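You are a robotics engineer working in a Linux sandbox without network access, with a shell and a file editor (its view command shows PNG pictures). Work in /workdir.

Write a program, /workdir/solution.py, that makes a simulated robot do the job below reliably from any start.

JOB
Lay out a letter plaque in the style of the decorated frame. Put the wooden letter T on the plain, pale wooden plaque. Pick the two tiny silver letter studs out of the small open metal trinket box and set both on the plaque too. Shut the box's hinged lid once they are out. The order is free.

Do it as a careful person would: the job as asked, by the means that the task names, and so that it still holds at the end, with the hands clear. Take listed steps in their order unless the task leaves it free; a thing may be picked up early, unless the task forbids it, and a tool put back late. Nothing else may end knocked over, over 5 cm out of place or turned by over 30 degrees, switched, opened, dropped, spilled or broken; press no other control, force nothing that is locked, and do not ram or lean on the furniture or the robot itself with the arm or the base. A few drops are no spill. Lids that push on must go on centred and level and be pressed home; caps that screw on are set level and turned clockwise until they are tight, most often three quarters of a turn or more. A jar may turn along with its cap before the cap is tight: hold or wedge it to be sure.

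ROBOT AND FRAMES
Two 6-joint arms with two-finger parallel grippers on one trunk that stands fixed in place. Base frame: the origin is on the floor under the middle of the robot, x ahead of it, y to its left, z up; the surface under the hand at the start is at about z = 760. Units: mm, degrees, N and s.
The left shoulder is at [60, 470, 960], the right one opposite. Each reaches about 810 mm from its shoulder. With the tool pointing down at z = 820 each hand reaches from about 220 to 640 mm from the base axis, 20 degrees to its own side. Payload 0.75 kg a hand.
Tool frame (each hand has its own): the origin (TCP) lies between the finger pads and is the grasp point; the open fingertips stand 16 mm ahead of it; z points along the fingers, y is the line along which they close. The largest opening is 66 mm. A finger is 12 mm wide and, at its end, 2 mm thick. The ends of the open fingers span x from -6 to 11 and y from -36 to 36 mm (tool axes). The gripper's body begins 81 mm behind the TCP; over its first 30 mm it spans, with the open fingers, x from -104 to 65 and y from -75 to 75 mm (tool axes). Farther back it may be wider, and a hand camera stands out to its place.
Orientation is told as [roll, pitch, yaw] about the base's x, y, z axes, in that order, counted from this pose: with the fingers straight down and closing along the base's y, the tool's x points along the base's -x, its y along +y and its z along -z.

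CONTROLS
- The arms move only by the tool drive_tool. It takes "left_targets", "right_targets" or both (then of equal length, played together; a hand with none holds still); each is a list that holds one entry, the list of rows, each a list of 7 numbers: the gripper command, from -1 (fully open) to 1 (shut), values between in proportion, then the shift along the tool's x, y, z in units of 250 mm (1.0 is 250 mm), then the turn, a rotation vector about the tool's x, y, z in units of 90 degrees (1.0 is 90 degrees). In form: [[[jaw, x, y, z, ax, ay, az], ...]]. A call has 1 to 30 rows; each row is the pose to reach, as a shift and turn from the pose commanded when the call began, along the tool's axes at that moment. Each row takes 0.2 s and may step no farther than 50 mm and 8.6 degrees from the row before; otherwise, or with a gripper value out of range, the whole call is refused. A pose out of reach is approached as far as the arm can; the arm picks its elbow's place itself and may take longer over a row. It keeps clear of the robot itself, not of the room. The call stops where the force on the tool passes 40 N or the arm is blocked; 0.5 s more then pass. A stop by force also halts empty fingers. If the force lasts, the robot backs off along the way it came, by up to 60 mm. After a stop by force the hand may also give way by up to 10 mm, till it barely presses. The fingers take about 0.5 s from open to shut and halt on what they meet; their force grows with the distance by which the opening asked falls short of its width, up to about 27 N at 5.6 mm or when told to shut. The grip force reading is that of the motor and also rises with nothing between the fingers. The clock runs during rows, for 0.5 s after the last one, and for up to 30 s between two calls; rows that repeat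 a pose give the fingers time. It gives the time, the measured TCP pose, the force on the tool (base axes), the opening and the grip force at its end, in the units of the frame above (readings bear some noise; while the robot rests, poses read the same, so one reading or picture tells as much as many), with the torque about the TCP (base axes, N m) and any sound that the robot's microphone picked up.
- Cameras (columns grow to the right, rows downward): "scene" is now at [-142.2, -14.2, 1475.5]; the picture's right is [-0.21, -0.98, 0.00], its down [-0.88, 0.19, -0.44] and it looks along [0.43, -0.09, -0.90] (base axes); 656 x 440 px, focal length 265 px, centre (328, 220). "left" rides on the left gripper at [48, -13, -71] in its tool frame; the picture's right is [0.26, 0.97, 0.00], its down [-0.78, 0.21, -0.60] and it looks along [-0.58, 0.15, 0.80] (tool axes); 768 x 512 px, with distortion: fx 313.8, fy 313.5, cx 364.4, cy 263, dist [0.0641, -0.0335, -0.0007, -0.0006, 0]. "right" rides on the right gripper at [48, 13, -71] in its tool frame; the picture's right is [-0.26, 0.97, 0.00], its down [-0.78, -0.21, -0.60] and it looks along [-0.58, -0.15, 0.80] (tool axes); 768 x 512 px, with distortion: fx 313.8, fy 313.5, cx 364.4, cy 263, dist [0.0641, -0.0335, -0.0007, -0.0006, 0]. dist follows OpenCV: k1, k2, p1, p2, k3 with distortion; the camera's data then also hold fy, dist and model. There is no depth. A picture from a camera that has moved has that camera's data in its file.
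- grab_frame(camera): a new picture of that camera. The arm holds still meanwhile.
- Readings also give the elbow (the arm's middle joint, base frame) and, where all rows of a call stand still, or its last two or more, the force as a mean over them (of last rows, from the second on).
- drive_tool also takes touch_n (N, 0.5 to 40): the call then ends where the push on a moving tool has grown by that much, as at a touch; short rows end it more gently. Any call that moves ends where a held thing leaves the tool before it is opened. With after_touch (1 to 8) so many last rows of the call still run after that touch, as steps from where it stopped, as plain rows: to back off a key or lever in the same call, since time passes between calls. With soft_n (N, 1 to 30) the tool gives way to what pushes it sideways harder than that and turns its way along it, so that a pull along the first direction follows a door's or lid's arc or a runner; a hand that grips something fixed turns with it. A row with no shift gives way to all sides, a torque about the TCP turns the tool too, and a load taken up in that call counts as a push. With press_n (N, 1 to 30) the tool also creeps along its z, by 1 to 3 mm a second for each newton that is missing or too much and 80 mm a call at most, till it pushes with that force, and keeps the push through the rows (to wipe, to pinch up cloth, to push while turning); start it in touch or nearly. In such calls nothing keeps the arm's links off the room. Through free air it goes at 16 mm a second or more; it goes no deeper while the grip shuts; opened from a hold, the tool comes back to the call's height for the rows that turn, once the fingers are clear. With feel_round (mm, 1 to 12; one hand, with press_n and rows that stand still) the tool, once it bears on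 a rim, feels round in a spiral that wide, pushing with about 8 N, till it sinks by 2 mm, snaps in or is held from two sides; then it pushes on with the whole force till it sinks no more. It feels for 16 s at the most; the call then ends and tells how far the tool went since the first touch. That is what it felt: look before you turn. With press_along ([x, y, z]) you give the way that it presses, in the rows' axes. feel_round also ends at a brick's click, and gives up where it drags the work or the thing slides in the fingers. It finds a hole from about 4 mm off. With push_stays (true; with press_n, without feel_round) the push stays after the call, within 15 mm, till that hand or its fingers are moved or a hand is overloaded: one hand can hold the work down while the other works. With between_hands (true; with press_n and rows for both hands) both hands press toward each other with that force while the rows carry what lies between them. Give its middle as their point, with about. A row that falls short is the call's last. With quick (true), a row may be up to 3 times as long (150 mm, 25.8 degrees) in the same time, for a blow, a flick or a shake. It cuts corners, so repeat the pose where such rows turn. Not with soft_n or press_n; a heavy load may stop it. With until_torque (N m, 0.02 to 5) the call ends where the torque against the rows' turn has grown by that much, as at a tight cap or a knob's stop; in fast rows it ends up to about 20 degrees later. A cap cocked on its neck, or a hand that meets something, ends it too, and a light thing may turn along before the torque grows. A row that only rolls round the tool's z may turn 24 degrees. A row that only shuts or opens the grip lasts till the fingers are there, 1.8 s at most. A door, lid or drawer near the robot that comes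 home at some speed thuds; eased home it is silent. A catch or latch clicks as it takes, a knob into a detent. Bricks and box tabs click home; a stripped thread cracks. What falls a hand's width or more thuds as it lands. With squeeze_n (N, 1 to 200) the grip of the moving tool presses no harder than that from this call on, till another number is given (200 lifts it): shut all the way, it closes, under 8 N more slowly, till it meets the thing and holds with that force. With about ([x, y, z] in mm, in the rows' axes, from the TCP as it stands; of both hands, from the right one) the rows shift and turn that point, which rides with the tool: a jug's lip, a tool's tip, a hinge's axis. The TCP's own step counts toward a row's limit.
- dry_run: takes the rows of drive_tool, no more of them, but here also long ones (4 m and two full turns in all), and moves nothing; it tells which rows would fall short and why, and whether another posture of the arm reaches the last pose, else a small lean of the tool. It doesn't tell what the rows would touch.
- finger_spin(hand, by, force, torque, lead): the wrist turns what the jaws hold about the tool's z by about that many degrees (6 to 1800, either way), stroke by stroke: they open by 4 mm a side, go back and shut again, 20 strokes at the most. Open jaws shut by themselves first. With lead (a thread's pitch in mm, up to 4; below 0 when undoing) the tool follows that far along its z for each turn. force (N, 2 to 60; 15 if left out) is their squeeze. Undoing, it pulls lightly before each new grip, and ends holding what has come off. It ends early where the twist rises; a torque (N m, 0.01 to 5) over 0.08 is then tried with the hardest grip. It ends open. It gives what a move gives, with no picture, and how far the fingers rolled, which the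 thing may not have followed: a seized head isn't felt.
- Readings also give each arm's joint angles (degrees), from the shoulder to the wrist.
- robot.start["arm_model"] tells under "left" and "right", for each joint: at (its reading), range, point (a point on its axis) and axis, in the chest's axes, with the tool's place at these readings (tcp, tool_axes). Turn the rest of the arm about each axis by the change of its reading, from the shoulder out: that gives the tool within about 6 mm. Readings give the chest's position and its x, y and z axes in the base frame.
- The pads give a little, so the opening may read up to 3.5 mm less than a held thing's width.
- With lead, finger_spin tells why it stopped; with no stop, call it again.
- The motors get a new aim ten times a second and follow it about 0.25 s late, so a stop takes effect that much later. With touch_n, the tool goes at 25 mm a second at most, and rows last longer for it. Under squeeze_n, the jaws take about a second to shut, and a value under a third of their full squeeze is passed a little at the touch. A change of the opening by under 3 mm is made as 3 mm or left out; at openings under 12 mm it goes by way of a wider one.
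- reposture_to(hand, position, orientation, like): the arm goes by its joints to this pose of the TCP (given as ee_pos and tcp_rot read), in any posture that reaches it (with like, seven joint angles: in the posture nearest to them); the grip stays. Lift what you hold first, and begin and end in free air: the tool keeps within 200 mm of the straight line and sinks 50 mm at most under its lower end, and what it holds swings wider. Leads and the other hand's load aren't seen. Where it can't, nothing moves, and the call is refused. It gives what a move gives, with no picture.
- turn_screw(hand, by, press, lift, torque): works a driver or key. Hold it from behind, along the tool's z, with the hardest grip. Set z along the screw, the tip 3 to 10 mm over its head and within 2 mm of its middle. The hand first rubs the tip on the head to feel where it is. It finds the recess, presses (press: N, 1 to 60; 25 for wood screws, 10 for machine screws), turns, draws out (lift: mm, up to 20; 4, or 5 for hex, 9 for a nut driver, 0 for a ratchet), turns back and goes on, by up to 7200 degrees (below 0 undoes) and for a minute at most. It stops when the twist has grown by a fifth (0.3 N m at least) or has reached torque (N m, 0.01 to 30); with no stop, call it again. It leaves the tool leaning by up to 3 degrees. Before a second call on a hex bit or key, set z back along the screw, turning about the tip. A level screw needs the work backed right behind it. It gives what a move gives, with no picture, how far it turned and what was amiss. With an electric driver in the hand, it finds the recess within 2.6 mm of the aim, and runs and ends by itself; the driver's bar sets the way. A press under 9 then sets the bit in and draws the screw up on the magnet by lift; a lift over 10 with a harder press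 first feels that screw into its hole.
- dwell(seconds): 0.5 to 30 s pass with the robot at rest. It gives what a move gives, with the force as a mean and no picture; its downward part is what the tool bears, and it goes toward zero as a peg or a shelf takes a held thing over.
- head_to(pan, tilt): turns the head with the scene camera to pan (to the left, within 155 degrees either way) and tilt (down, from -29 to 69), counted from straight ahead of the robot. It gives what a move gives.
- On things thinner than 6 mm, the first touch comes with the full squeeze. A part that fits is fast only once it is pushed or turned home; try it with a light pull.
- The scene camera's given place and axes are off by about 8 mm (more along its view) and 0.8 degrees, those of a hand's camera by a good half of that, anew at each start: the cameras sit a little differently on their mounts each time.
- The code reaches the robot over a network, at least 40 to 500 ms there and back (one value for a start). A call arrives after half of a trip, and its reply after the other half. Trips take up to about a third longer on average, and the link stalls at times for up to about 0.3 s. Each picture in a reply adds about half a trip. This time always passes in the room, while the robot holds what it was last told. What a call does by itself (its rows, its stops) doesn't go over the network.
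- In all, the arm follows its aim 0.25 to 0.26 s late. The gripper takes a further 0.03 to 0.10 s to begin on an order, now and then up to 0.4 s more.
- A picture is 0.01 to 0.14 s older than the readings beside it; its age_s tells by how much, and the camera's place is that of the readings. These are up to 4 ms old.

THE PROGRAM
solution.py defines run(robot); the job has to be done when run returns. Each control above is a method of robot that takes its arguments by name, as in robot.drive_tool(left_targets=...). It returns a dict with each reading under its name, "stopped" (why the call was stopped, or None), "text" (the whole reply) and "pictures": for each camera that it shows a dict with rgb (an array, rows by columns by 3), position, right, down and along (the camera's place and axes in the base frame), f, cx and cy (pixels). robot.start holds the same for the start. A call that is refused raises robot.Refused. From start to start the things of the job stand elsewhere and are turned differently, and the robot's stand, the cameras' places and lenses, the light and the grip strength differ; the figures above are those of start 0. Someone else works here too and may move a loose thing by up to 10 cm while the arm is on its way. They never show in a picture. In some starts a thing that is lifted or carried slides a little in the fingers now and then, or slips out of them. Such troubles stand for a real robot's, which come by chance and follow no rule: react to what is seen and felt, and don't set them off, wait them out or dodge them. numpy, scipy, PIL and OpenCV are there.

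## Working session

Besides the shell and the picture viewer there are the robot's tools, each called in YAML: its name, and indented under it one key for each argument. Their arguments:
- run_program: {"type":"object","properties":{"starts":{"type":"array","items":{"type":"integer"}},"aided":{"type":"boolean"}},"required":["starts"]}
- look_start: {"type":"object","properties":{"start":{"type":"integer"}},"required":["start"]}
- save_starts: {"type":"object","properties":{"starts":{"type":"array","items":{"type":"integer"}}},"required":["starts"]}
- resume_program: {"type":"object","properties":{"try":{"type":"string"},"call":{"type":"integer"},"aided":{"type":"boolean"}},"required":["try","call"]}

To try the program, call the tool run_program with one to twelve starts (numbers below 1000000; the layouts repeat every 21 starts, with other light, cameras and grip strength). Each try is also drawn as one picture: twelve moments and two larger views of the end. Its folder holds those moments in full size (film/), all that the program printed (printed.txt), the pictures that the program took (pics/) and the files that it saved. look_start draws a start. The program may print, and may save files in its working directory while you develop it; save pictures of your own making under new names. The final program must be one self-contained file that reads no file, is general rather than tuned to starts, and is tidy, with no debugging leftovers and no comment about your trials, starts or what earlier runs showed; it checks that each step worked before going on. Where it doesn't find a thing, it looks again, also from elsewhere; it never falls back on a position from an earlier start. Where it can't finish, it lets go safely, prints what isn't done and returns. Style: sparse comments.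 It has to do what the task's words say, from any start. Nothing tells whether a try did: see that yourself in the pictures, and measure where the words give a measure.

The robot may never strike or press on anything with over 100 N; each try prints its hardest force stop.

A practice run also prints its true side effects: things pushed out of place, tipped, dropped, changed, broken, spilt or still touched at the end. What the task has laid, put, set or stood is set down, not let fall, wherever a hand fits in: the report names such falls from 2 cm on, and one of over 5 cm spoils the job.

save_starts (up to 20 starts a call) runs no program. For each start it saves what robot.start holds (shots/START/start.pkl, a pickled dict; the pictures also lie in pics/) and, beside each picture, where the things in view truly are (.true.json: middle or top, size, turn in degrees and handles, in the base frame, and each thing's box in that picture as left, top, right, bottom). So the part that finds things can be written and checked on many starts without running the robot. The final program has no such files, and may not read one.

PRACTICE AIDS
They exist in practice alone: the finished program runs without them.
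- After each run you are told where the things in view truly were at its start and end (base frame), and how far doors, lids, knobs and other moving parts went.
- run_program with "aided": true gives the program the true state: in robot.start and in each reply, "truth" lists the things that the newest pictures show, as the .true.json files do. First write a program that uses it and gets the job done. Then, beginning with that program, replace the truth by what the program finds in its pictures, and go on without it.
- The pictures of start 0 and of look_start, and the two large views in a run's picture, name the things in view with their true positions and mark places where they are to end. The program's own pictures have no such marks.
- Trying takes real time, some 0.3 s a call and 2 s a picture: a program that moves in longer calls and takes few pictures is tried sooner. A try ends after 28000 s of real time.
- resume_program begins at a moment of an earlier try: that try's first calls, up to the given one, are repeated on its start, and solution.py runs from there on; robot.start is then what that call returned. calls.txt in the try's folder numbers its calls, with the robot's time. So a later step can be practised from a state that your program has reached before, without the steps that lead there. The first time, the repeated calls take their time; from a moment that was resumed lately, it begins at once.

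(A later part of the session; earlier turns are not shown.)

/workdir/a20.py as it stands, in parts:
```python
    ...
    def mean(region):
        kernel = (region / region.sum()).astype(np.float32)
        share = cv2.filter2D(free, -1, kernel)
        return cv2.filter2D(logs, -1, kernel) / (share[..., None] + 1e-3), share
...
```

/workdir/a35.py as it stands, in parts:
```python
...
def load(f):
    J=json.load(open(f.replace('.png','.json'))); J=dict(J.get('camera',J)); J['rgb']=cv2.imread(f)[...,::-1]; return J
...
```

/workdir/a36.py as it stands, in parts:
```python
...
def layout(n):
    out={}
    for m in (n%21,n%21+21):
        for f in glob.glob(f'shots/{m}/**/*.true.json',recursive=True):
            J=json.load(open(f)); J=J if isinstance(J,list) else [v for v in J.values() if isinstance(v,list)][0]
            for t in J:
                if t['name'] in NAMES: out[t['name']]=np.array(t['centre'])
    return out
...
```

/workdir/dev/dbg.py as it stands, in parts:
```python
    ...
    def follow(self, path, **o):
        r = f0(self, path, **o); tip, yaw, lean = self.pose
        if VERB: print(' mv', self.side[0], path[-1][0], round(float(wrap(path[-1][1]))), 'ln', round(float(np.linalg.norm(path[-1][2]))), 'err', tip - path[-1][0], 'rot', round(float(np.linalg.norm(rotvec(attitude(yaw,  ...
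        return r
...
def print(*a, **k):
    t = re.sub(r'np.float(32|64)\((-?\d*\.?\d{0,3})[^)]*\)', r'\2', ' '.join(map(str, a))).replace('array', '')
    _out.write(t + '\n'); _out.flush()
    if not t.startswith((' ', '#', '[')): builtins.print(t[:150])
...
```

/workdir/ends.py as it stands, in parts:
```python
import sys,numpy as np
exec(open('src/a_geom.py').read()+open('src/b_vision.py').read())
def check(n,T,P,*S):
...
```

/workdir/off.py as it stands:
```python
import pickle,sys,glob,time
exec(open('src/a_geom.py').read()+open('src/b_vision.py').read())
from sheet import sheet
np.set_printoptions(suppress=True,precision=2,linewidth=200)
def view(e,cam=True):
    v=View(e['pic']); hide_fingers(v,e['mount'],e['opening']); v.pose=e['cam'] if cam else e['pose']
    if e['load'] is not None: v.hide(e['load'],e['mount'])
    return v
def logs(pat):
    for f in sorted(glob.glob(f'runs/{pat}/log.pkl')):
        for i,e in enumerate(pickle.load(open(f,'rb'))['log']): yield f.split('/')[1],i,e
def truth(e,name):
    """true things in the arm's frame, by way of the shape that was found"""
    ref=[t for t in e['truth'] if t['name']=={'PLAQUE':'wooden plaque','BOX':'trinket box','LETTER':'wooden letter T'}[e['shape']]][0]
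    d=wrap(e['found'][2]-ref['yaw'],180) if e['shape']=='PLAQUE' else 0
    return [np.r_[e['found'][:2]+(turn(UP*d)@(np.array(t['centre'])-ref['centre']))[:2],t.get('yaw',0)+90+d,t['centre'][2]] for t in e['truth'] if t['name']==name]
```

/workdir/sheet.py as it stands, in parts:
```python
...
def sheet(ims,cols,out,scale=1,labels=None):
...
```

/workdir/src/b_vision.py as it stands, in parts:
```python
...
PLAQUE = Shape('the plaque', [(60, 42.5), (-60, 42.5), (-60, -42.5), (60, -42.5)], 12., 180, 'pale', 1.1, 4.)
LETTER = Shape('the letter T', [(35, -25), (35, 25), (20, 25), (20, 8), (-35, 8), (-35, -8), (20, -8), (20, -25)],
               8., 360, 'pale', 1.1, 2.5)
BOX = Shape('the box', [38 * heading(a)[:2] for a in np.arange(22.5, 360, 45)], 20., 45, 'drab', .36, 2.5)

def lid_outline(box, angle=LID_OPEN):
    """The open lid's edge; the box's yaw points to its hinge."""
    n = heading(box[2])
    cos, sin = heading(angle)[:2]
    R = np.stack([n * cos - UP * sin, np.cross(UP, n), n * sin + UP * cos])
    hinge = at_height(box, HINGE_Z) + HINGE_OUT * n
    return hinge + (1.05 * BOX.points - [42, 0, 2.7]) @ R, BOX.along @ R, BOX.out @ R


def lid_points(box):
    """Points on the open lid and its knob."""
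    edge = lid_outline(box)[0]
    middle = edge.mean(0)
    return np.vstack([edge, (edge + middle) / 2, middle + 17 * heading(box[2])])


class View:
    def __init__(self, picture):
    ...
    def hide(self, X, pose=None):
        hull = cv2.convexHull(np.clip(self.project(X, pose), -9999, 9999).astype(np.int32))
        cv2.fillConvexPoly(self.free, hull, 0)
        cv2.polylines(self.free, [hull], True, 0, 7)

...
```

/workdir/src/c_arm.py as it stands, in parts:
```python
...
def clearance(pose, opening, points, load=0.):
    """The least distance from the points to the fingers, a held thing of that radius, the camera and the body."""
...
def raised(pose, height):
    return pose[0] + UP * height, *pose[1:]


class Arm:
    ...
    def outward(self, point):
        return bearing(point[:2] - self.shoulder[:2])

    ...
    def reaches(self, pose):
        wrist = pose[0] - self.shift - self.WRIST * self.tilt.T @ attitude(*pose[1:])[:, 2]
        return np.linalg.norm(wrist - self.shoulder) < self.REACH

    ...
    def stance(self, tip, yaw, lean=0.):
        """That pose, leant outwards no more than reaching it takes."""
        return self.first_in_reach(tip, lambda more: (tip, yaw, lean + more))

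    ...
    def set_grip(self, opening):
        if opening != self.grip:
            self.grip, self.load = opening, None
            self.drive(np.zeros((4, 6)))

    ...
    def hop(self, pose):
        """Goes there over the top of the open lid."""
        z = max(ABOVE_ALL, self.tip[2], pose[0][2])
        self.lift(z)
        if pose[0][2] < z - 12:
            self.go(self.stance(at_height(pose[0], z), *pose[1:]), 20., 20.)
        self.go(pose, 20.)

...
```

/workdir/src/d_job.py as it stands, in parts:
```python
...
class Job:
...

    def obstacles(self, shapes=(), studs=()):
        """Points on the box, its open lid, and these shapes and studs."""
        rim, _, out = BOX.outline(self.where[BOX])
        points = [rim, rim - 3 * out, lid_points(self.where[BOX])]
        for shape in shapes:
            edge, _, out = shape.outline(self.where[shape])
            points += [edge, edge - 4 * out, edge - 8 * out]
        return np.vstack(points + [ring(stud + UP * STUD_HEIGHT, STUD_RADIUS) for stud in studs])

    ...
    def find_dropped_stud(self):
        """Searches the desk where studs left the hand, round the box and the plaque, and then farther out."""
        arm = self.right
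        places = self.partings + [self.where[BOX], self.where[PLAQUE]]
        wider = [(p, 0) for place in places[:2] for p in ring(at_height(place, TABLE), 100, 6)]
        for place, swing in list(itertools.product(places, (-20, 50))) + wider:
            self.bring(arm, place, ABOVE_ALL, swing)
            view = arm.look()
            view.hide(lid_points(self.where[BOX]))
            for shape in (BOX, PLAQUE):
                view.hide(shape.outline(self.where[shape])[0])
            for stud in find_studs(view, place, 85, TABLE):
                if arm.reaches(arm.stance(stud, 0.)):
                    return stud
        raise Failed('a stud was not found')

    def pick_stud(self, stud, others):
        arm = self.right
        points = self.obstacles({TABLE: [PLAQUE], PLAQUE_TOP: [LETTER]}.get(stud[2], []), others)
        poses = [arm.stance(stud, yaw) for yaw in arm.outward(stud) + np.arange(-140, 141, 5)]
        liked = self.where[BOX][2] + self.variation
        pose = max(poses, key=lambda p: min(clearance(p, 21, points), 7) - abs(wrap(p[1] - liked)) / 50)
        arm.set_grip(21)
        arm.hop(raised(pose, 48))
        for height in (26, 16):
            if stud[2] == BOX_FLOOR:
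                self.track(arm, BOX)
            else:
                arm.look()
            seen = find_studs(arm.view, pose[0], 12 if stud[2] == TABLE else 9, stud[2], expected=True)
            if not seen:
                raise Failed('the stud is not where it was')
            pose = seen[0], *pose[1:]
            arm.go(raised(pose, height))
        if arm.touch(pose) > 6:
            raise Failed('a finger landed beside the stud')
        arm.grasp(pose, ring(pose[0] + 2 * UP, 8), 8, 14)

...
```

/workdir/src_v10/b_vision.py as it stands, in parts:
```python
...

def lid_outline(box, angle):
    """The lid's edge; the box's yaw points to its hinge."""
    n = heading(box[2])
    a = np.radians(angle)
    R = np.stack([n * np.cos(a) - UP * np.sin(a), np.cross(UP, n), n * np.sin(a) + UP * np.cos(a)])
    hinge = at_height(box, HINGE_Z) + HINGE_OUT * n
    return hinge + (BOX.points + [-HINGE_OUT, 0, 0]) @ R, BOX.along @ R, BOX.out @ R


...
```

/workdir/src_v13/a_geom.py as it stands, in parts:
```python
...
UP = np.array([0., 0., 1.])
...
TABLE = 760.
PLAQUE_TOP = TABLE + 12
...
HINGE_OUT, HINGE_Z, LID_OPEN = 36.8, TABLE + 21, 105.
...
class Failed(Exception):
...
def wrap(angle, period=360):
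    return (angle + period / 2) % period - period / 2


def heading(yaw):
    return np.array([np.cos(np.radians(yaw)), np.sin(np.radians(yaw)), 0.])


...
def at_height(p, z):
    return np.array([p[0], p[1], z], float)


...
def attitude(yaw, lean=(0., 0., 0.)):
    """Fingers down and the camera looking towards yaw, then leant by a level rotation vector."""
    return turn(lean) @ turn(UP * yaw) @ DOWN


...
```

```bash
cd /workdir && grep -n "INJECTED" runs/026_start430/dbg.txt && awk '/INJECTED/{n++} n==2{print; c++} c>45{exit}' runs/026_start430/dbg.txt | cut -c1-190
```

```text
95:INJECTED right (56.937655028013104, 184.44390065907695) [ 330.6 -101.7  798.1] [387.9 -95.9  67.9 760. ]
175:INJECTED right (67.43733087085616, 110.32475119784257) [371.4 -28.6 796.3] [394.7 -92.2  67.8 760. ]
INJECTED right (67.43733087085616, 110.32475119784257) [371.4 -28.6 796.3] [394.7 -92.2  67.8 760. ]
 grip 9.0 -> 9.9 0.1 [372.2 -28.3 794.9]
 mv r [372.2 -28.3 885. ] 104 ln 0 err [ 0.7 -2.  -1.9] rot 0.5 F 8 w 9.9  t 307
 grip 66.0 -> 65.7 0.0 [373.1 -29.9 884.7]
Setback: it slipped out of the fingers
 grip 66.0 -> 65.7 0.0 [ 299.   419.6 1006.8]
 grip 66.0 -> 65.7 0.0 [373.1 -29.9 884.7]
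 mv r [289.6  32.9 885. ] 38 ln 4 err [0.5 1.  0.7] rot 0.6 F 8 w 65.7  t 315
#27 see PLAQUE [324.5  46.1  32.  760. ] corr [-0.3 -0.9] 0.9 now [ 0.6 -0.8  0.1] 1.5 sd [0.8 0.7 0.9]
 studs 780.0 [([295.1,  29.6])]
 studs 772.0 [([297. ,  31.1])]
 mv r [366.9 -90.2 885. ] 23 ln 0 err [-1.9  1.6 -0.5] rot 0.9 F 21 w 65.7  t 320
#28 see BOX None corr [0. 0.] 0.0 now [ 0.6 -0.8  0.1] 1.5 sd [1.2 1.1 1.8]
 mv r [364.9 -88.5 955. ] 23 ln 1 err [ 0.3 -1.3  0.1] rot 0.4 F 9 w 65.7  t 323
 mv r [ 351.8 -124.3  955. ] 58 ln 0 err [-2.  -1.9  1.5] rot 0.1 F 21 w 65.7  t 326
#29 see BOX None corr [0. 0.] 0.0 now [ 0.6 -0.8  0.1] 1.5 sd [1.5 1.4 2.3]
 mv r [ 349.8 -126.3  990. ] 58 ln 0 err [ 1.9 -0.7 -0.3] rot 0.3 F 8 w 65.7  t 329
 mv r [ 300. -420. 1005.] 0 ln 0 err [-0.2  1.7  2.9] rot 1.0 F 13 w 65.7  t 333
 mv r [ 364.3  -26.  1007.9] 26 ln 10 err [  0.8  -0.4 -10.1] rot 1.5 F 25 w 65.7  t 341
 mv r [364.3 -26.  955. ] 26 ln 4 err [-0.9  0.5 -1.7] rot 0.3 F 7 w 65.7  t 342
#30 see BOX None corr [0. 0.] 0.0 now [ 0.6 -0.8  0.1] 1.5 sd [2.5 2.5 4.3]
 mv r [ 492.6 -174.1  955. ] 5 ln 4 err [ 0.5  0.5 -1. ] rot 0.6 F 8 w 65.7  t 346
#31 see BOX None corr [0. 0.] 0.0 now [ 0.6 -0.8  0.1] 1.5 sd [2.8 2.7 4.6]
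 mv r [ 496.6 -192.5  955. ] 3 ln 2 err [-2.3  0.3 -1.3] rot 0.1 F 9 w 65.7  t 348
#32 see BOX None corr [0. 0.] 0.0 now [ 0.6 -0.8  0.1] 1.5 sd [2.8 2.7 4.7]
Setback: the box was not found
 grip 66.0 -> 65.7 0.0 [ 299.   419.6 1006.8]
 grip 66.0 -> 65.7 0.0 [ 494.4 -192.2  953.7]
 mv r [299.6  26.2 953.7] 63 ln 8 err [ 1.7 -2.8 -1.6] rot 1.3 F 14 w 65.7  t 354
 mv r [299.6  26.2 885. ] 63 ln 2 err [0.5 1.2 0.2] rot 0.4 F 23 w 65.7  t 356
#33 see PLAQUE [320.1  44.6  32.3 760. ] corr [-0.6  1. ] 0.1 now [-0.1  0.2  0.1] 1.6 sd [1.1 0.6 0.9]
 studs 780.0 [([293. ,  28.1])]
 studs 772.0 [([294.1,  30.1])]
 mv r [ 368.6 -102.1  885. ] 48 ln 0 err [1.2 0.6 0.4] rot 0.3 F 21 w 65.7  t 360
#34 see BOX None corr [0. 0.] 0.0 now [-0.1  0.2  0.1] 1.6 sd [1.4 1.1 1.8]
 mv r [ 369.8 -101.5  955. ] 48 ln 0 err [-0.9 -2.7 -0. ] rot 0.2 F 8 w 65.7  t 363
 mv r [ 369.4 -139.4  955. ] 83 ln 0 err [-1.   2.9  1.7] rot 0.3 F 19 w 65.7  t 367
#35 see BOX None corr [0. 0.] 0.0 now [-0.1  0.2  0.1] 1.6 sd [1.6 1.4 2.3]
 mv r [ 368.4 -136.6  990. ] 83 ln 0 err [-0.1  0.8  0.2] rot 0.2 F 10 w 65.7  t 369
 mv r [ 300. -420. 1005.] 0 ln 0 err [-1.  -0.4  3.6] rot 1.0 F 13 w 65.7  t 375
 mv r [ 376.4  -42.8 1008.6] 51 ln 8 err [  0.7   0.  -12.5] rot 1.4 F 19 w 65.7  t 383
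 mv r [376.4 -42.8 955. ] 51 ln 2 err [-0.3 -0.4 -2. ] rot 0.5 F 21 w 65.7  t 384
#36 see BOX None corr [0. 0.] 0.0 now [-0.1  0.2  0.1] 1.6 sd [2.7 2.5 4.3]
 mv r [ 503.1 -190.9  955. ] 30 ln 0 err [-0.4 -0.4  0.4] rot 0.9 F 25 w 65.7  t 388
#37 see BOX None corr [0. 0.] 0.0 now [-0.1  0.2  0.1] 1.6 sd [2.9 2.7 4.7]
 mv r [ 500.3 -212.9  955. ] 28 ln 0 err [-0.2 -0.7 -0.3] rot 0.1 F 10 w 65.7  t 391
```

View /workdir/runs/026_start430/film.png

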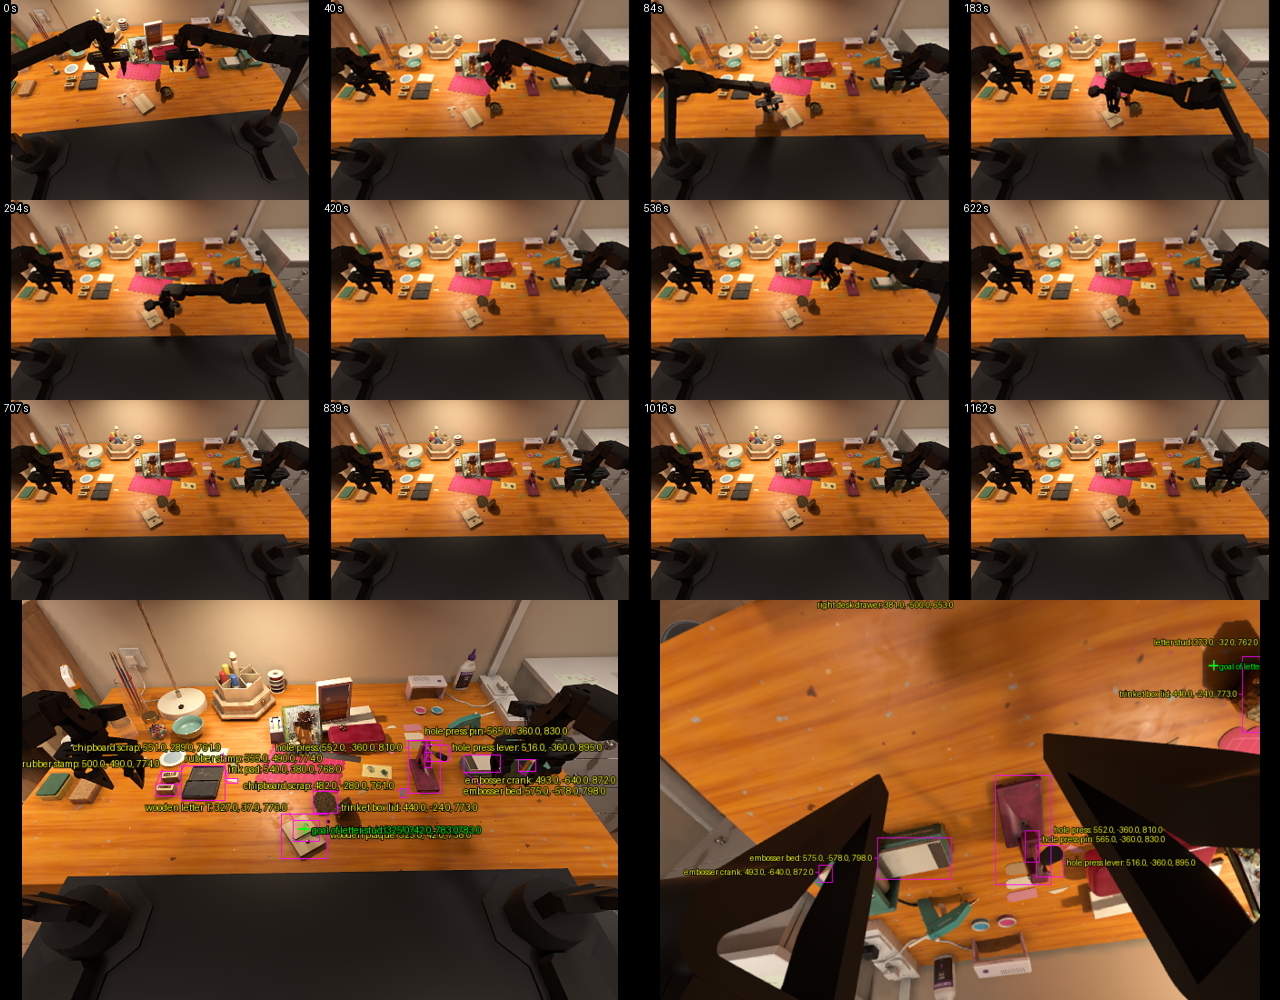

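```bash
cd /workdir && sed -n 160,176p runs/026_start430/dbg.txt | cut -c1-170; cat > a47.py <<'P'
exec(open('off.py').read()); exec(open('src/c_arm.py').read())
for n,box,tip,yaw in ((430,(394.7,-92.2,67.8,760.),(371.4,-28.6,796.3),104),(435,(396,-197.6,66,760.),(360.6,-135.4,791.8),None),(428,(516.1,-84.3,68.1,760.),(487.2,-27.8,798.1),None)):
    for y in ([yaw] if yaw else (40,70,100)):
        print(n,y,[round(clearance((np.array(tip),y,np.zeros(3)),o,lid_points(np.array(box)),6.5),1) for o in (12,26)])
L=pickle.load(open('runs/026_start430/log.pkl','rb'))['log']
for i in range(20,29): print(i,L[i].get('shape'),[(t['name'][-7:],np.round(t['centre']).tolist(),t.get('tilt')) for t in L[i]['truth'] if 'trinket' in t['name']])
sheet([L[i]['pic']['rgb'][...,::-1].copy() for i in (25,26,27,28)],2,'v/s.png',.8,[25,26,27,28])
P
python a47.py
```

```text
 mv r [ 330.1 -100.8  786. ] 104 ln 0 err [-1.9 -0.2 -1.8] rot 0.8 F 15 w 21.3  t 276
 studs 760.0 [([ 330.1, -101.3])]
 mv r [ 330.1 -101.3  776. ] 104 ln 0 err [-0.2  1.2  1.8] rot 0.3 F 7 w 21.3  t 278
 mv r [ 330.1 -101.3  770.7] 104 ln 0 err [0.1 1.1 0.5] rot 0.2 F 6 w 21.3  t 280
 mv r [ 330.1 -101.3  766.7] 104 ln 0 err [ 0.7 -0.3 -0.9] rot 0.3 F 6 w 21.3  t 281
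 mv r [ 330.1 -101.3  763.3] 104 ln 0 err [ 0.5  0.8 -0.2] rot 0.1 F 16 w 21.3  t 282
 mv r [ 330.1 -101.3  760.6] 104 ln 0 err [-0.6  0.8  0.2] rot 0.1 F 7 w 21.3  t 284
 mv r [ 329.5 -100.5  758.3] 104 ln 0 err [0.1 0.  2.5] rot 0.1 F 11 w 21.3  t 285
 mv r [ 329.6 -100.5  758.3] 104 ln 0 err [0.6 0.1 2.6] rot 0.2 F 18 w 22.0  t 287
 mv r [ 330.2 -100.4  764.5] 104 ln 0 err [-0.5 -0.5 -3.5] rot 0.5 F 16 w 21.3  t 288
 touch 0.9 then [-0.4  0.4  1. ]
 grip 0 -> 11.8 27.3 [ 329.7 -101.2  761.3]
 mv r [ 329.7 -101.2  797. ] 104 ln 0 err [ 0.9  0.5 -2.7] rot 0.0 F 10 w 11.8  t 292
 mv r [317.1 -46.  797. ] 104 ln 0 err [-1.2 -1.1  0.7] rot 0.4 F 18 w 11.8  t 294
 mv r [371.3 -29.  797. ] 104 ln 0 err [ 0.1  0.4 -0.7] rot 0.3 F 23 w 11.8  t 297
INJECTED right (67.43733087085616, 110.32475119784257) [371.4 -28.6 796.3] [394.7 -92.2  67.8 760. ]
 grip 9.0 -> 9.9 0.1 [372.2 -28.3 794.9]
430 104 [np.float64(-8.5), np.float64(-8.5)]
435 40 [np.float64(-4.7), np.float64(-4.7)]
435 70 [np.float64(-2.8), np.float64(-9.8)]
435 100 [np.float64(-3.3), np.float64(-9.5)]
428 40 [np.float64(-6.0), np.float64(-6.0)]
428 70 [np.float64(-10.4), np.float64(-11.6)]
428 100 [np.float64(-8.7), np.float64(-14.7)]
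20 PLAQUE [('box lid', [417.0, -53.0, 816.0], None), ('ket box', [398.0, -98.0, 770.0], 0)]
21 BOX [('box lid', [417.0, -53.0, 816.0], None), ('ket box', [398.0, -98.0, 770.0], 0)]
22 None [('box lid', [417.0, -53.0, 816.0], None), ('ket box', [398.0, -98.0, 770.0], 0)]
23 None [('box lid', [417.0, -53.0, 816.0], None), ('ket box', [398.0, -98.0, 770.0], 0)]
24 None [('box lid', [417.0, -53.0, 816.0], None), ('ket box', [398.0, -98.0, 770.0], 0)]
25 None [('box lid', [417.0, -53.0, 816.0], None), ('ket box', [398.0, -98.0, 770.0], 0)]
26 None [('box lid', [417.0, -53.0, 816.0], None), ('ket box', [398.0, -98.0, 770.0], 0)]
27 PLAQUE [('box lid', [440.0, -24.0, 773.0], None), ('ket box', [407.0, -81.0, 786.0], 54)]
28 BOX [('box lid', [440.0, -24.0, 773.0], None), ('ket box', [407.0, -81.0, 786.0], 54)]
```

View /workdir/v/s.png

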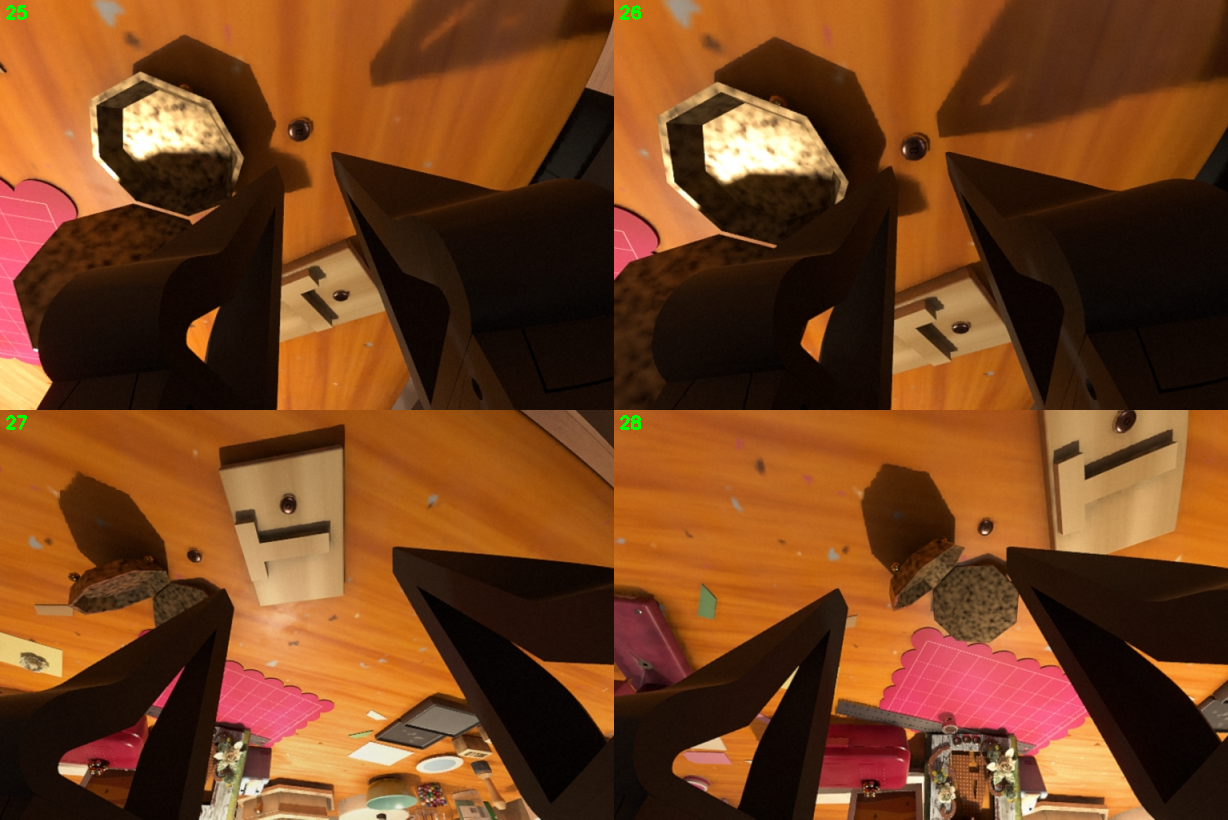

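```bash
cd /workdir && cat > a48.py <<'P'
exec(open('off.py').read()); exec(open('src/c_arm.py').read()); exec(open('src/d_job.py').read())
class Rb: start=pickle.load(open('shots/10/start.pkl','rb'))
job=Job(Rb); arm=job.right
for box in ((390,-100,67.5,760.),(490,-100,67.5,760.)):
    job.where[BOX]=np.array(box); pts=job.obstacles(); print('box',box)
    for leans in ((0,),(0,-15,15,-28,28)):
        print(' leans',leans)
        for r in (48,58,70,85):
            row=[]
            for a in range(-120,121,20):
                s=at_height(box,760)+r*heading(box[2]+a)
                poses=[arm.stance(s,y,l*np.cross(heading(y),UP)) for y in arm.outward(s)+np.arange(-140,141,10) for l in leans]
                row.append(round(max(min(clearance(p,21,pts),clearance(raised(p,30),21,pts)) for p in poses if arm.reaches(p))))
            print('  r',r,row)
P
python a48.py
```

```text
box (390, -100, 67.5, 760.0)
 leans (0,)
  r 48 [-1, -1, -1, -7, -14, -25, -29, -27, -19, -7, -1, -1, -1]
  r 58 [4, 1, -1, -6, -19, -27, -26, -27, -22, -6, -1, 1, 4]
  r 70 [15, 8, -1, -3, -14, -18, -14, -15, -14, -2, -1, 7, 15]
  r 85 [28, 16, 2, -1, -10, -12, -10, -8, -6, -1, 2, 16, 28]
 leans (0, -15, 15, -28, 28)
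  r 48 [11, 12, 10, 4, -6, -11, -13, -10, -5, 3, 11, 12, 11]
  r 58 [21, 21, 20, 12, -2, -15, -13, -8, 0, 12, 21, 21, 21]
  r 70 [33, 33, 32, 23, 6, -14, -8, 1, 12, 24, 34, 33, 33]
  r 85 [48, 48, 45, 35, 15, -9, -3, 13, 26, 37, 46, 49, 48]
box (490, -100, 67.5, 760.0)
 leans (0,)
  r 48 [0, 1, -1, -5, -10, -14, -17, -16, -12, -6, -1, -1, -1]
  r 58 [6, 6, 3, -4, -13, -17, -20, -21, -17, 0, -1, 1, 4]
  r 70 [14, 14, 4, -2, -16, -23, -26, -24, -13, 2, -1, 7, 15]
  r 85 [28, 23, 7, -4, -20, -28, -29, -18, -7, 1, 2, 16, 28]
 leans (0, -15, 15, -28, 28)
  r 48 [11, 9, 7, 1, -8, -11, -13, -11, -5, 3, 11, 12, 11]
  r 58 [21, 19, 16, 9, -5, -14, -16, -8, 0, 12, 21, 21, 21]
  r 70 [33, 31, 28, 15, 0, -16, -14, -2, 11, 23, 34, 34, 33]
  r 85 [48, 46, 40, 23, -4, -23, -20, 9, 25, 37, 46, 49, 48]
```

```bash
cd /workdir && python - <<'P'
p='src/d_job.py'; s=open(p).read()
def rep(a,b):
    global s
    assert s.count(a)==1,(s.count(a),a); s=s.replace(a,b)
rep('''        """Points on the box, its open lid, and these shapes and studs."""''','''        """Points on the box, its lid, and these shapes and studs."""''')
rep("points = [rim, rim - 3 * out, lid_points(self.where[BOX])]","points = [rim, rim - 3 * out, self.lid()]")
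rep("view.hide(lid_points(self.where[BOX]))","view.hide(self.lid())")
rep('''    def obstacles(self''','''    def lid(self):
        """Points on the lid and its knob."""
        box = self.where[BOX]
        angle, outside = (0, UP) if self.lid_shut else (LID_OPEN, heading(box[2]))
        edge = lid_outline(box, angle)[0]
        middle = edge.mean(0)
        return np.vstack([edge, (edge + middle) / 2, middle + 17 * outside])

    def obstacles(self''')
rep('''    def pick_stud(self, stud, others):
        arm = self.right
        points = self.obstacles({TABLE: [PLAQUE], PLAQUE_TOP: [LETTER]}.get(stud[2], []), others)
        poses = [arm.stance(stud, yaw) for yaw in arm.outward(stud) + np.arange(-140, 141, 5)]
        liked = self.where[BOX][2] + self.variation
        pose = max(poses, key=lambda p: min(clearance(p, 21, points), 7) - abs(wrap(p[1] - liked)) / 50)
        arm.set_grip(21)
''','''    def plan_pick(self, stud, others):
        """The grasp with the most room about it. It spares the open lid, a push on which tips the box."""
        arm, lid, liked, options = self.right, self.lid(), self.where[BOX][2] + self.variation, []
        points = self.obstacles({TABLE: [PLAQUE], PLAQUE_TOP: [LETTER]}.get(stud[2], []), others)
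        for yaw, lean in itertools.product(arm.outward(stud) + np.arange(-140, 141, 5), (0, -14, 14, -28, 28)):
            pose = arm.stance(stud, yaw, lean * np.cross(heading(yaw), UP))
            if arm.reaches(pose) and min(clearance(raised(pose, z), 21, lid) for z in (0, 25, 50, 75)) > 0:
                merit = min(clearance(pose, 21, points), 7) - abs(wrap(yaw - liked)) / 50 - abs(lean) / 4
                options.append((merit, pose))
        if not options:
            raise Failed('a stud is out of reach or under the lid')
        return max(options, key=lambda option: option[0])[1]

    def pick_stud(self, stud, others):
        arm, pose = self.right, self.plan_pick(stud, others)
        arm.set_grip(21)
''')
open(p,'w').write(s)
p='src/b_vision.py'; s=open(p).read()
rep('''def lid_points(box):
    """Points on the open lid and its knob."""
    edge = lid_outline(box)[0]
    middle = edge.mean(0)
    return np.vstack([edge, (edge + middle) / 2, middle + 17 * heading(box[2])])


''','')
rep('''def lid_outline(box, angle=LID_OPEN):
    """The open lid's edge;''','''def lid_outline(box, angle):
    """The lid's edge;''')
open(p,'w').write(s)
P
cat > a49.py <<'P'
exec(open('a36.py').read().split("def job")[0]); exec(open('src/c_arm.py').read()); exec(open('src/d_job.py').read())
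class Rb: start=pickle.load(open('shots/10/start.pkl','rb'))
job=Job(Rb); arm=job.right
def old(stud,others):
    points = job.obstacles([], others)
    poses = [arm.stance(stud, yaw) for yaw in arm.outward(stud) + np.arange(-140, 141, 5)]
    return max(poses, key=lambda p: min(clearance(p, 21, points), 7) - abs(wrap(p[1] - job.where[BOX][2])) / 50)
def desc(p,others): return (round(p[1]),round(np.linalg.norm(p[2])),round(clearance(p,21,job.obstacles([],others)),1),round(clearance(p,21,job.lid()),1))
boxes=sorted({tuple(layout(n)['trinket box'][:2].round().tolist()) for n in range(21)}); print(boxes)
for b in boxes:
    job.where[BOX]=np.array([*b,67.5,760.]); S=[np.array([b[0]-4,b[1]+14,769.]),np.array([b[0]-12,b[1]-11,769.])]
    for s,o in ((S[0],S[1:]),(S[1],S[:1]),(S[0],[]),(S[1],[])):
        t=time.time(); n=desc(job.plan_pick(s,o),o); t=time.time()-t; d=desc(old(s,o),o)
        print(b,'old',[float(x) for x in d],'new',[float(x) for x in n] if n!=d else 'same','%.1fs'%t)
print('anywhere in the box')
for b in (boxes[0],boxes[-1]):
    job.where[BOX]=np.array([*b,67.5,760.])
    for r in (14,22):
        row=[]
        for a in range(0,360,45):
            try: row.append(tuple(float(x) for x in desc(job.plan_pick(at_height(b,769)+r*heading(67.5+a),[]),[])[1:]))
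            except Failed: row.append(None)
        print(b,r,row)
P
timeout 570 python a49.py
```

```text
[(390.0, -200.0), (390.0, -150.0), (390.0, -100.0), (440.0, -150.0), (440.0, -100.0), (440.0, -50.0), (490.0, -200.0), (490.0, -100.0)]
(390.0, -200.0) old [76.0, 0.0, 1.1, 3.8] new [101.0, 14.0, 6.9, 9.5] 0.2s
(390.0, -200.0) old [44.0, 0.0, 3.6, 8.1] new same 0.2s
(390.0, -200.0) old [76.0, 0.0, 1.1, 3.8] new [101.0, 14.0, 6.9, 9.5] 0.2s
(390.0, -200.0) old [44.0, 0.0, 3.6, 8.1] new same 0.2s
(390.0, -150.0) old [76.0, 0.0, 1.0, 4.1] new [101.0, 14.0, 6.9, 9.6] 0.2s
(390.0, -150.0) old [44.0, 0.0, 3.6, 8.1] new same 0.2s
(390.0, -150.0) old [76.0, 0.0, 1.0, 4.1] new [101.0, 14.0, 6.9, 9.6] 0.2s
(390.0, -150.0) old [44.0, 0.0, 3.6, 8.1] new same 0.2s
(390.0, -100.0) old [80.0, 0.0, 1.4, 1.5] new [105.0, 14.0, 7.0, 8.8] 0.2s
(390.0, -100.0) old [43.0, 0.0, 3.6, 8.1] new same 0.2s
(390.0, -100.0) old [80.0, 0.0, 1.4, 1.5] new [105.0, 14.0, 7.0, 8.8] 0.2s
(390.0, -100.0) old [43.0, 0.0, 3.6, 8.1] new same 0.2s
(440.0, -150.0) old [77.0, 0.0, 1.3, 3.5] new [102.0, 14.0, 6.9, 9.4] 0.2s
(440.0, -150.0) old [45.0, 0.0, 3.5, 8.1] new same 0.2s
(440.0, -150.0) old [77.0, 0.0, 1.3, 3.5] new [102.0, 14.0, 6.9, 9.4] 0.2s
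(440.0, -150.0) old [45.0, 0.0, 3.5, 8.1] new same 0.2s
(440.0, -100.0) old [76.0, 0.0, 1.0, 4.1] new [101.0, 14.0, 6.9, 9.6] 0.2s
(440.0, -100.0) old [44.0, 0.0, 3.6, 8.1] new same 0.2s
(440.0, -100.0) old [76.0, 0.0, 1.0, 4.1] new [101.0, 14.0, 6.9, 9.6] 0.2s
(440.0, -100.0) old [44.0, 0.0, 3.6, 8.1] new same 0.2s
(440.0, -50.0) old [84.0, 4.0, 2.5, 5.2] new [104.0, 14.0, 7.1, 8.9] 0.2s
(440.0, -50.0) old [43.0, 0.0, 3.5, 8.1] new same 0.2s
(440.0, -50.0) old [84.0, 4.0, 2.5, 5.2] new [104.0, 14.0, 7.1, 8.9] 0.2s
(440.0, -50.0) old [43.0, 0.0, 3.5, 8.1] new same 0.2s
(490.0, -200.0) old [79.0, 0.0, 1.3, 2.0] new [104.0, 14.0, 7.1, 9.0] 0.1s
(490.0, -200.0) old [42.0, 0.0, 3.3, 8.1] new same 0.1s
(490.0, -200.0) old [79.0, 0.0, 1.3, 2.0] new [104.0, 14.0, 7.1, 9.0] 0.1s
(490.0, -200.0) old [42.0, 0.0, 3.3, 8.1] new same 0.2s
(490.0, -100.0) old [87.0, 4.0, 2.8, 3.3] new [102.0, 14.0, 7.0, 9.3] 0.2s
(490.0, -100.0) old [46.0, 0.0, 3.4, 8.1] new same 0.2s
(490.0, -100.0) old [87.0, 4.0, 2.8, 3.3] new [102.0, 14.0, 7.0, 9.3] 0.2s
(490.0, -100.0) old [46.0, 0.0, 3.4, 8.1] new same 0.2s
anywhere in the box
(390.0, -200.0) 14 [(0.0, 4.1, 5.6), (14.0, 7.2, 7.4), (0.0, 4.8, 6.2), (0.0, 4.8, 8.1), (0.0, 4.9, 8.1), (0.0, 5.0, 8.1), (0.0, 4.9, 6.7), (14.0, 7.2, 7.3)]
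(390.0, -200.0) 22 [(14.0, 1.1, 7.0), (14.0, 1.2, 1.3), (0.0, 0.2, 8.1), (0.0, -0.2, 8.1), (0.0, 0.2, 8.1), (0.0, 0.1, 8.1), (0.0, 0.1, 8.1), (14.0, 1.1, 1.6)]
(490.0, -100.0) 14 [(4.0, 5.0, 10.5), (14.0, 7.0, 7.0), (0.0, 4.9, 6.6), (0.0, 4.8, 8.1), (0.0, 4.8, 8.1), (0.0, 4.7, 8.1), (4.0, 5.3, 8.1), (6.0, 4.4, 8.5)]
(490.0, -100.0) 22 [(6.0, -0.0, 3.7), (14.0, 1.2, 3.0), (0.0, 0.2, 8.1), (0.0, 0.1, 8.1), (0.0, -0.2, 8.1), (0.0, 0.1, 8.1), (4.0, -0.0, 10.5), (8.0, -1.1, 0.5)]
```

```bash
cd /workdir && python - <<'P'
p='src/d_job.py'; s=open(p).read()
def rep(a,b):
    global s
    assert s.count(a)==1,(s.count(a),a); s=s.replace(a,b)
rep("/ 50 - abs(lean) / 4","/ 50 - abs(lean) / 2")
rep('''        arm.set_grip(21)
        arm.hop(raised(pose, 48))
''','''        beyond = 5 * at_height(attitude(*pose[1:])[:, 2], 0)  # brings a leaning finger's lower corner to the stud
        arm.set_grip(21)
        arm.hop(raised(pose, 48))
''')
rep("pose = seen[0], *pose[1:]","pose = seen[0] + beyond, *pose[1:]")
open(p,'w').write(s)
P
timeout 500 python a49.py | awk 'NR<=13 || NR>33' | cut -c1-200; python a49.py | grep -c same
cat > dev/inject6.py <<'P'
# ---- fault injection: studs dropped beside and behind the lid, from poses that clear it
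_todo = []
def _carry(self, arm, goal, radius, _c=Job.carry):
    if not _todo:
        rng = np.random.default_rng(int(abs(self.robot.start['left_ee_pos'][0] * 10 + self.robot.start['right_wrist_force'][0] * 1000)))
        _todo.extend([(rng.uniform(60, 72), rng.uniform(50, 70)), None, (rng.uniform(72, 85), rng.choice([-1, 1]) * rng.uniform(35, 55))] + [None] * 30)
    case = _todo.pop(0) if arm.side == 'right' else None
    if case is None:
        return _c(self, arm, goal, radius)
    p = at_height(self.where[BOX], TABLE) + case[0] * heading(self.where[BOX][2] + case[1])
    poses = [arm.stance(p + 16 * UP, y, l * np.cross(heading(y), UP)) for y in arm.outward(p) + np.arange(-120, 121, 10) for l in (0, -14, 14, -28, 28)]
    pose = max(filter(arm.reaches, poses), key=lambda q: min(12, *(clearance(raised(q, z), 28, self.obstacles()) for z in (0, 25, 50, 75))) - np.linalg.norm(q[2]) / 20)
    arm.hop(pose)
    print('INJECTED', np.round(case), arm.tip, 'clear', round(clearance(pose, 28, self.obstacles())))
    arm.reply = self.robot.drive_tool(**{arm.side + '_targets': [[[.4] + [0] * 6] * 3 + [[1] + [0] * 6] * 4]})
    arm.follow([arm.pose])
Job.carry = _carry
def _plan(self, stud, others, _p=Job.plan_pick):
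    r = _p(self, stud, others); print('PLAN', stud, round(r[1]), 'lean', round(np.linalg.norm(r[2])), 'lid', round(clearance(r, 21, self.lid()))); return r
Job.plan_pick = _plan
P
awk 'length>120' src/*.py; ./mk.sh dev/dbg.py dev/inject6.py && echo built
```

```text
[(390.0, -200.0), (390.0, -150.0), (390.0, -100.0), (440.0, -150.0), (440.0, -100.0), (440.0, -50.0), (490.0, -200.0), (490.0, -100.0)]
(390.0, -200.0) old [76.0, 0.0, 1.1, 3.8] new same 0.2s
(390.0, -200.0) old [44.0, 0.0, 3.6, 8.1] new same 0.2s
(390.0, -200.0) old [76.0, 0.0, 1.1, 3.8] new same 0.1s
(390.0, -200.0) old [44.0, 0.0, 3.6, 8.1] new same 0.2s
(390.0, -150.0) old [76.0, 0.0, 1.0, 4.1] new same 0.2s
(390.0, -150.0) old [44.0, 0.0, 3.6, 8.1] new same 0.2s
(390.0, -150.0) old [76.0, 0.0, 1.0, 4.1] new same 0.2s
(390.0, -150.0) old [44.0, 0.0, 3.6, 8.1] new same 0.2s
(390.0, -100.0) old [80.0, 0.0, 1.4, 1.5] new same 0.2s
(390.0, -100.0) old [43.0, 0.0, 3.6, 8.1] new same 0.2s
(390.0, -100.0) old [80.0, 0.0, 1.4, 1.5] new same 0.2s
(390.0, -100.0) old [43.0, 0.0, 3.6, 8.1] new same 0.2s
anywhere in the box
(390.0, -200.0) 14 [(0.0, 4.1, 5.6), (0.0, 1.9, 1.9), (0.0, 4.8, 6.2), (0.0, 4.8, 8.1), (0.0, 4.9, 8.1), (0.0, 5.0, 8.1), (0.0, 4.9, 6.7), (0.0, 1.8, 1.8)]
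(390.0, -200.0) 22 [(14.0, 1.1, 7.0), (0.0, -4.7, 2.0), (0.0, 0.2, 8.1), (0.0, -0.2, 8.1), (0.0, 0.2, 8.1), (0.0, 0.1, 8.1), (0.0, 0.1, 8.1), (0.0, -4.8, 2.4)]
(490.0, -100.0) 14 [(4.0, 5.0, 10.5), (2.0, 2.2, 4.5), (0.0, 4.9, 6.6), (0.0, 4.8, 8.1), (0.0, 4.8, 8.1), (0.0, 4.7, 8.1), (4.0, 5.3, 8.1), (6.0, 4.4, 8.5)]
(490.0, -100.0) 22 [(6.0, -0.0, 3.7), (4.0, -3.4, 1.5), (0.0, 0.2, 8.1), (0.0, 0.1, 8.1), (0.0, -0.2, 8.1), (0.0, 0.1, 8.1), (4.0, -0.0, 10.5), (8.0, -1.1, 0.5)]
32
built
```

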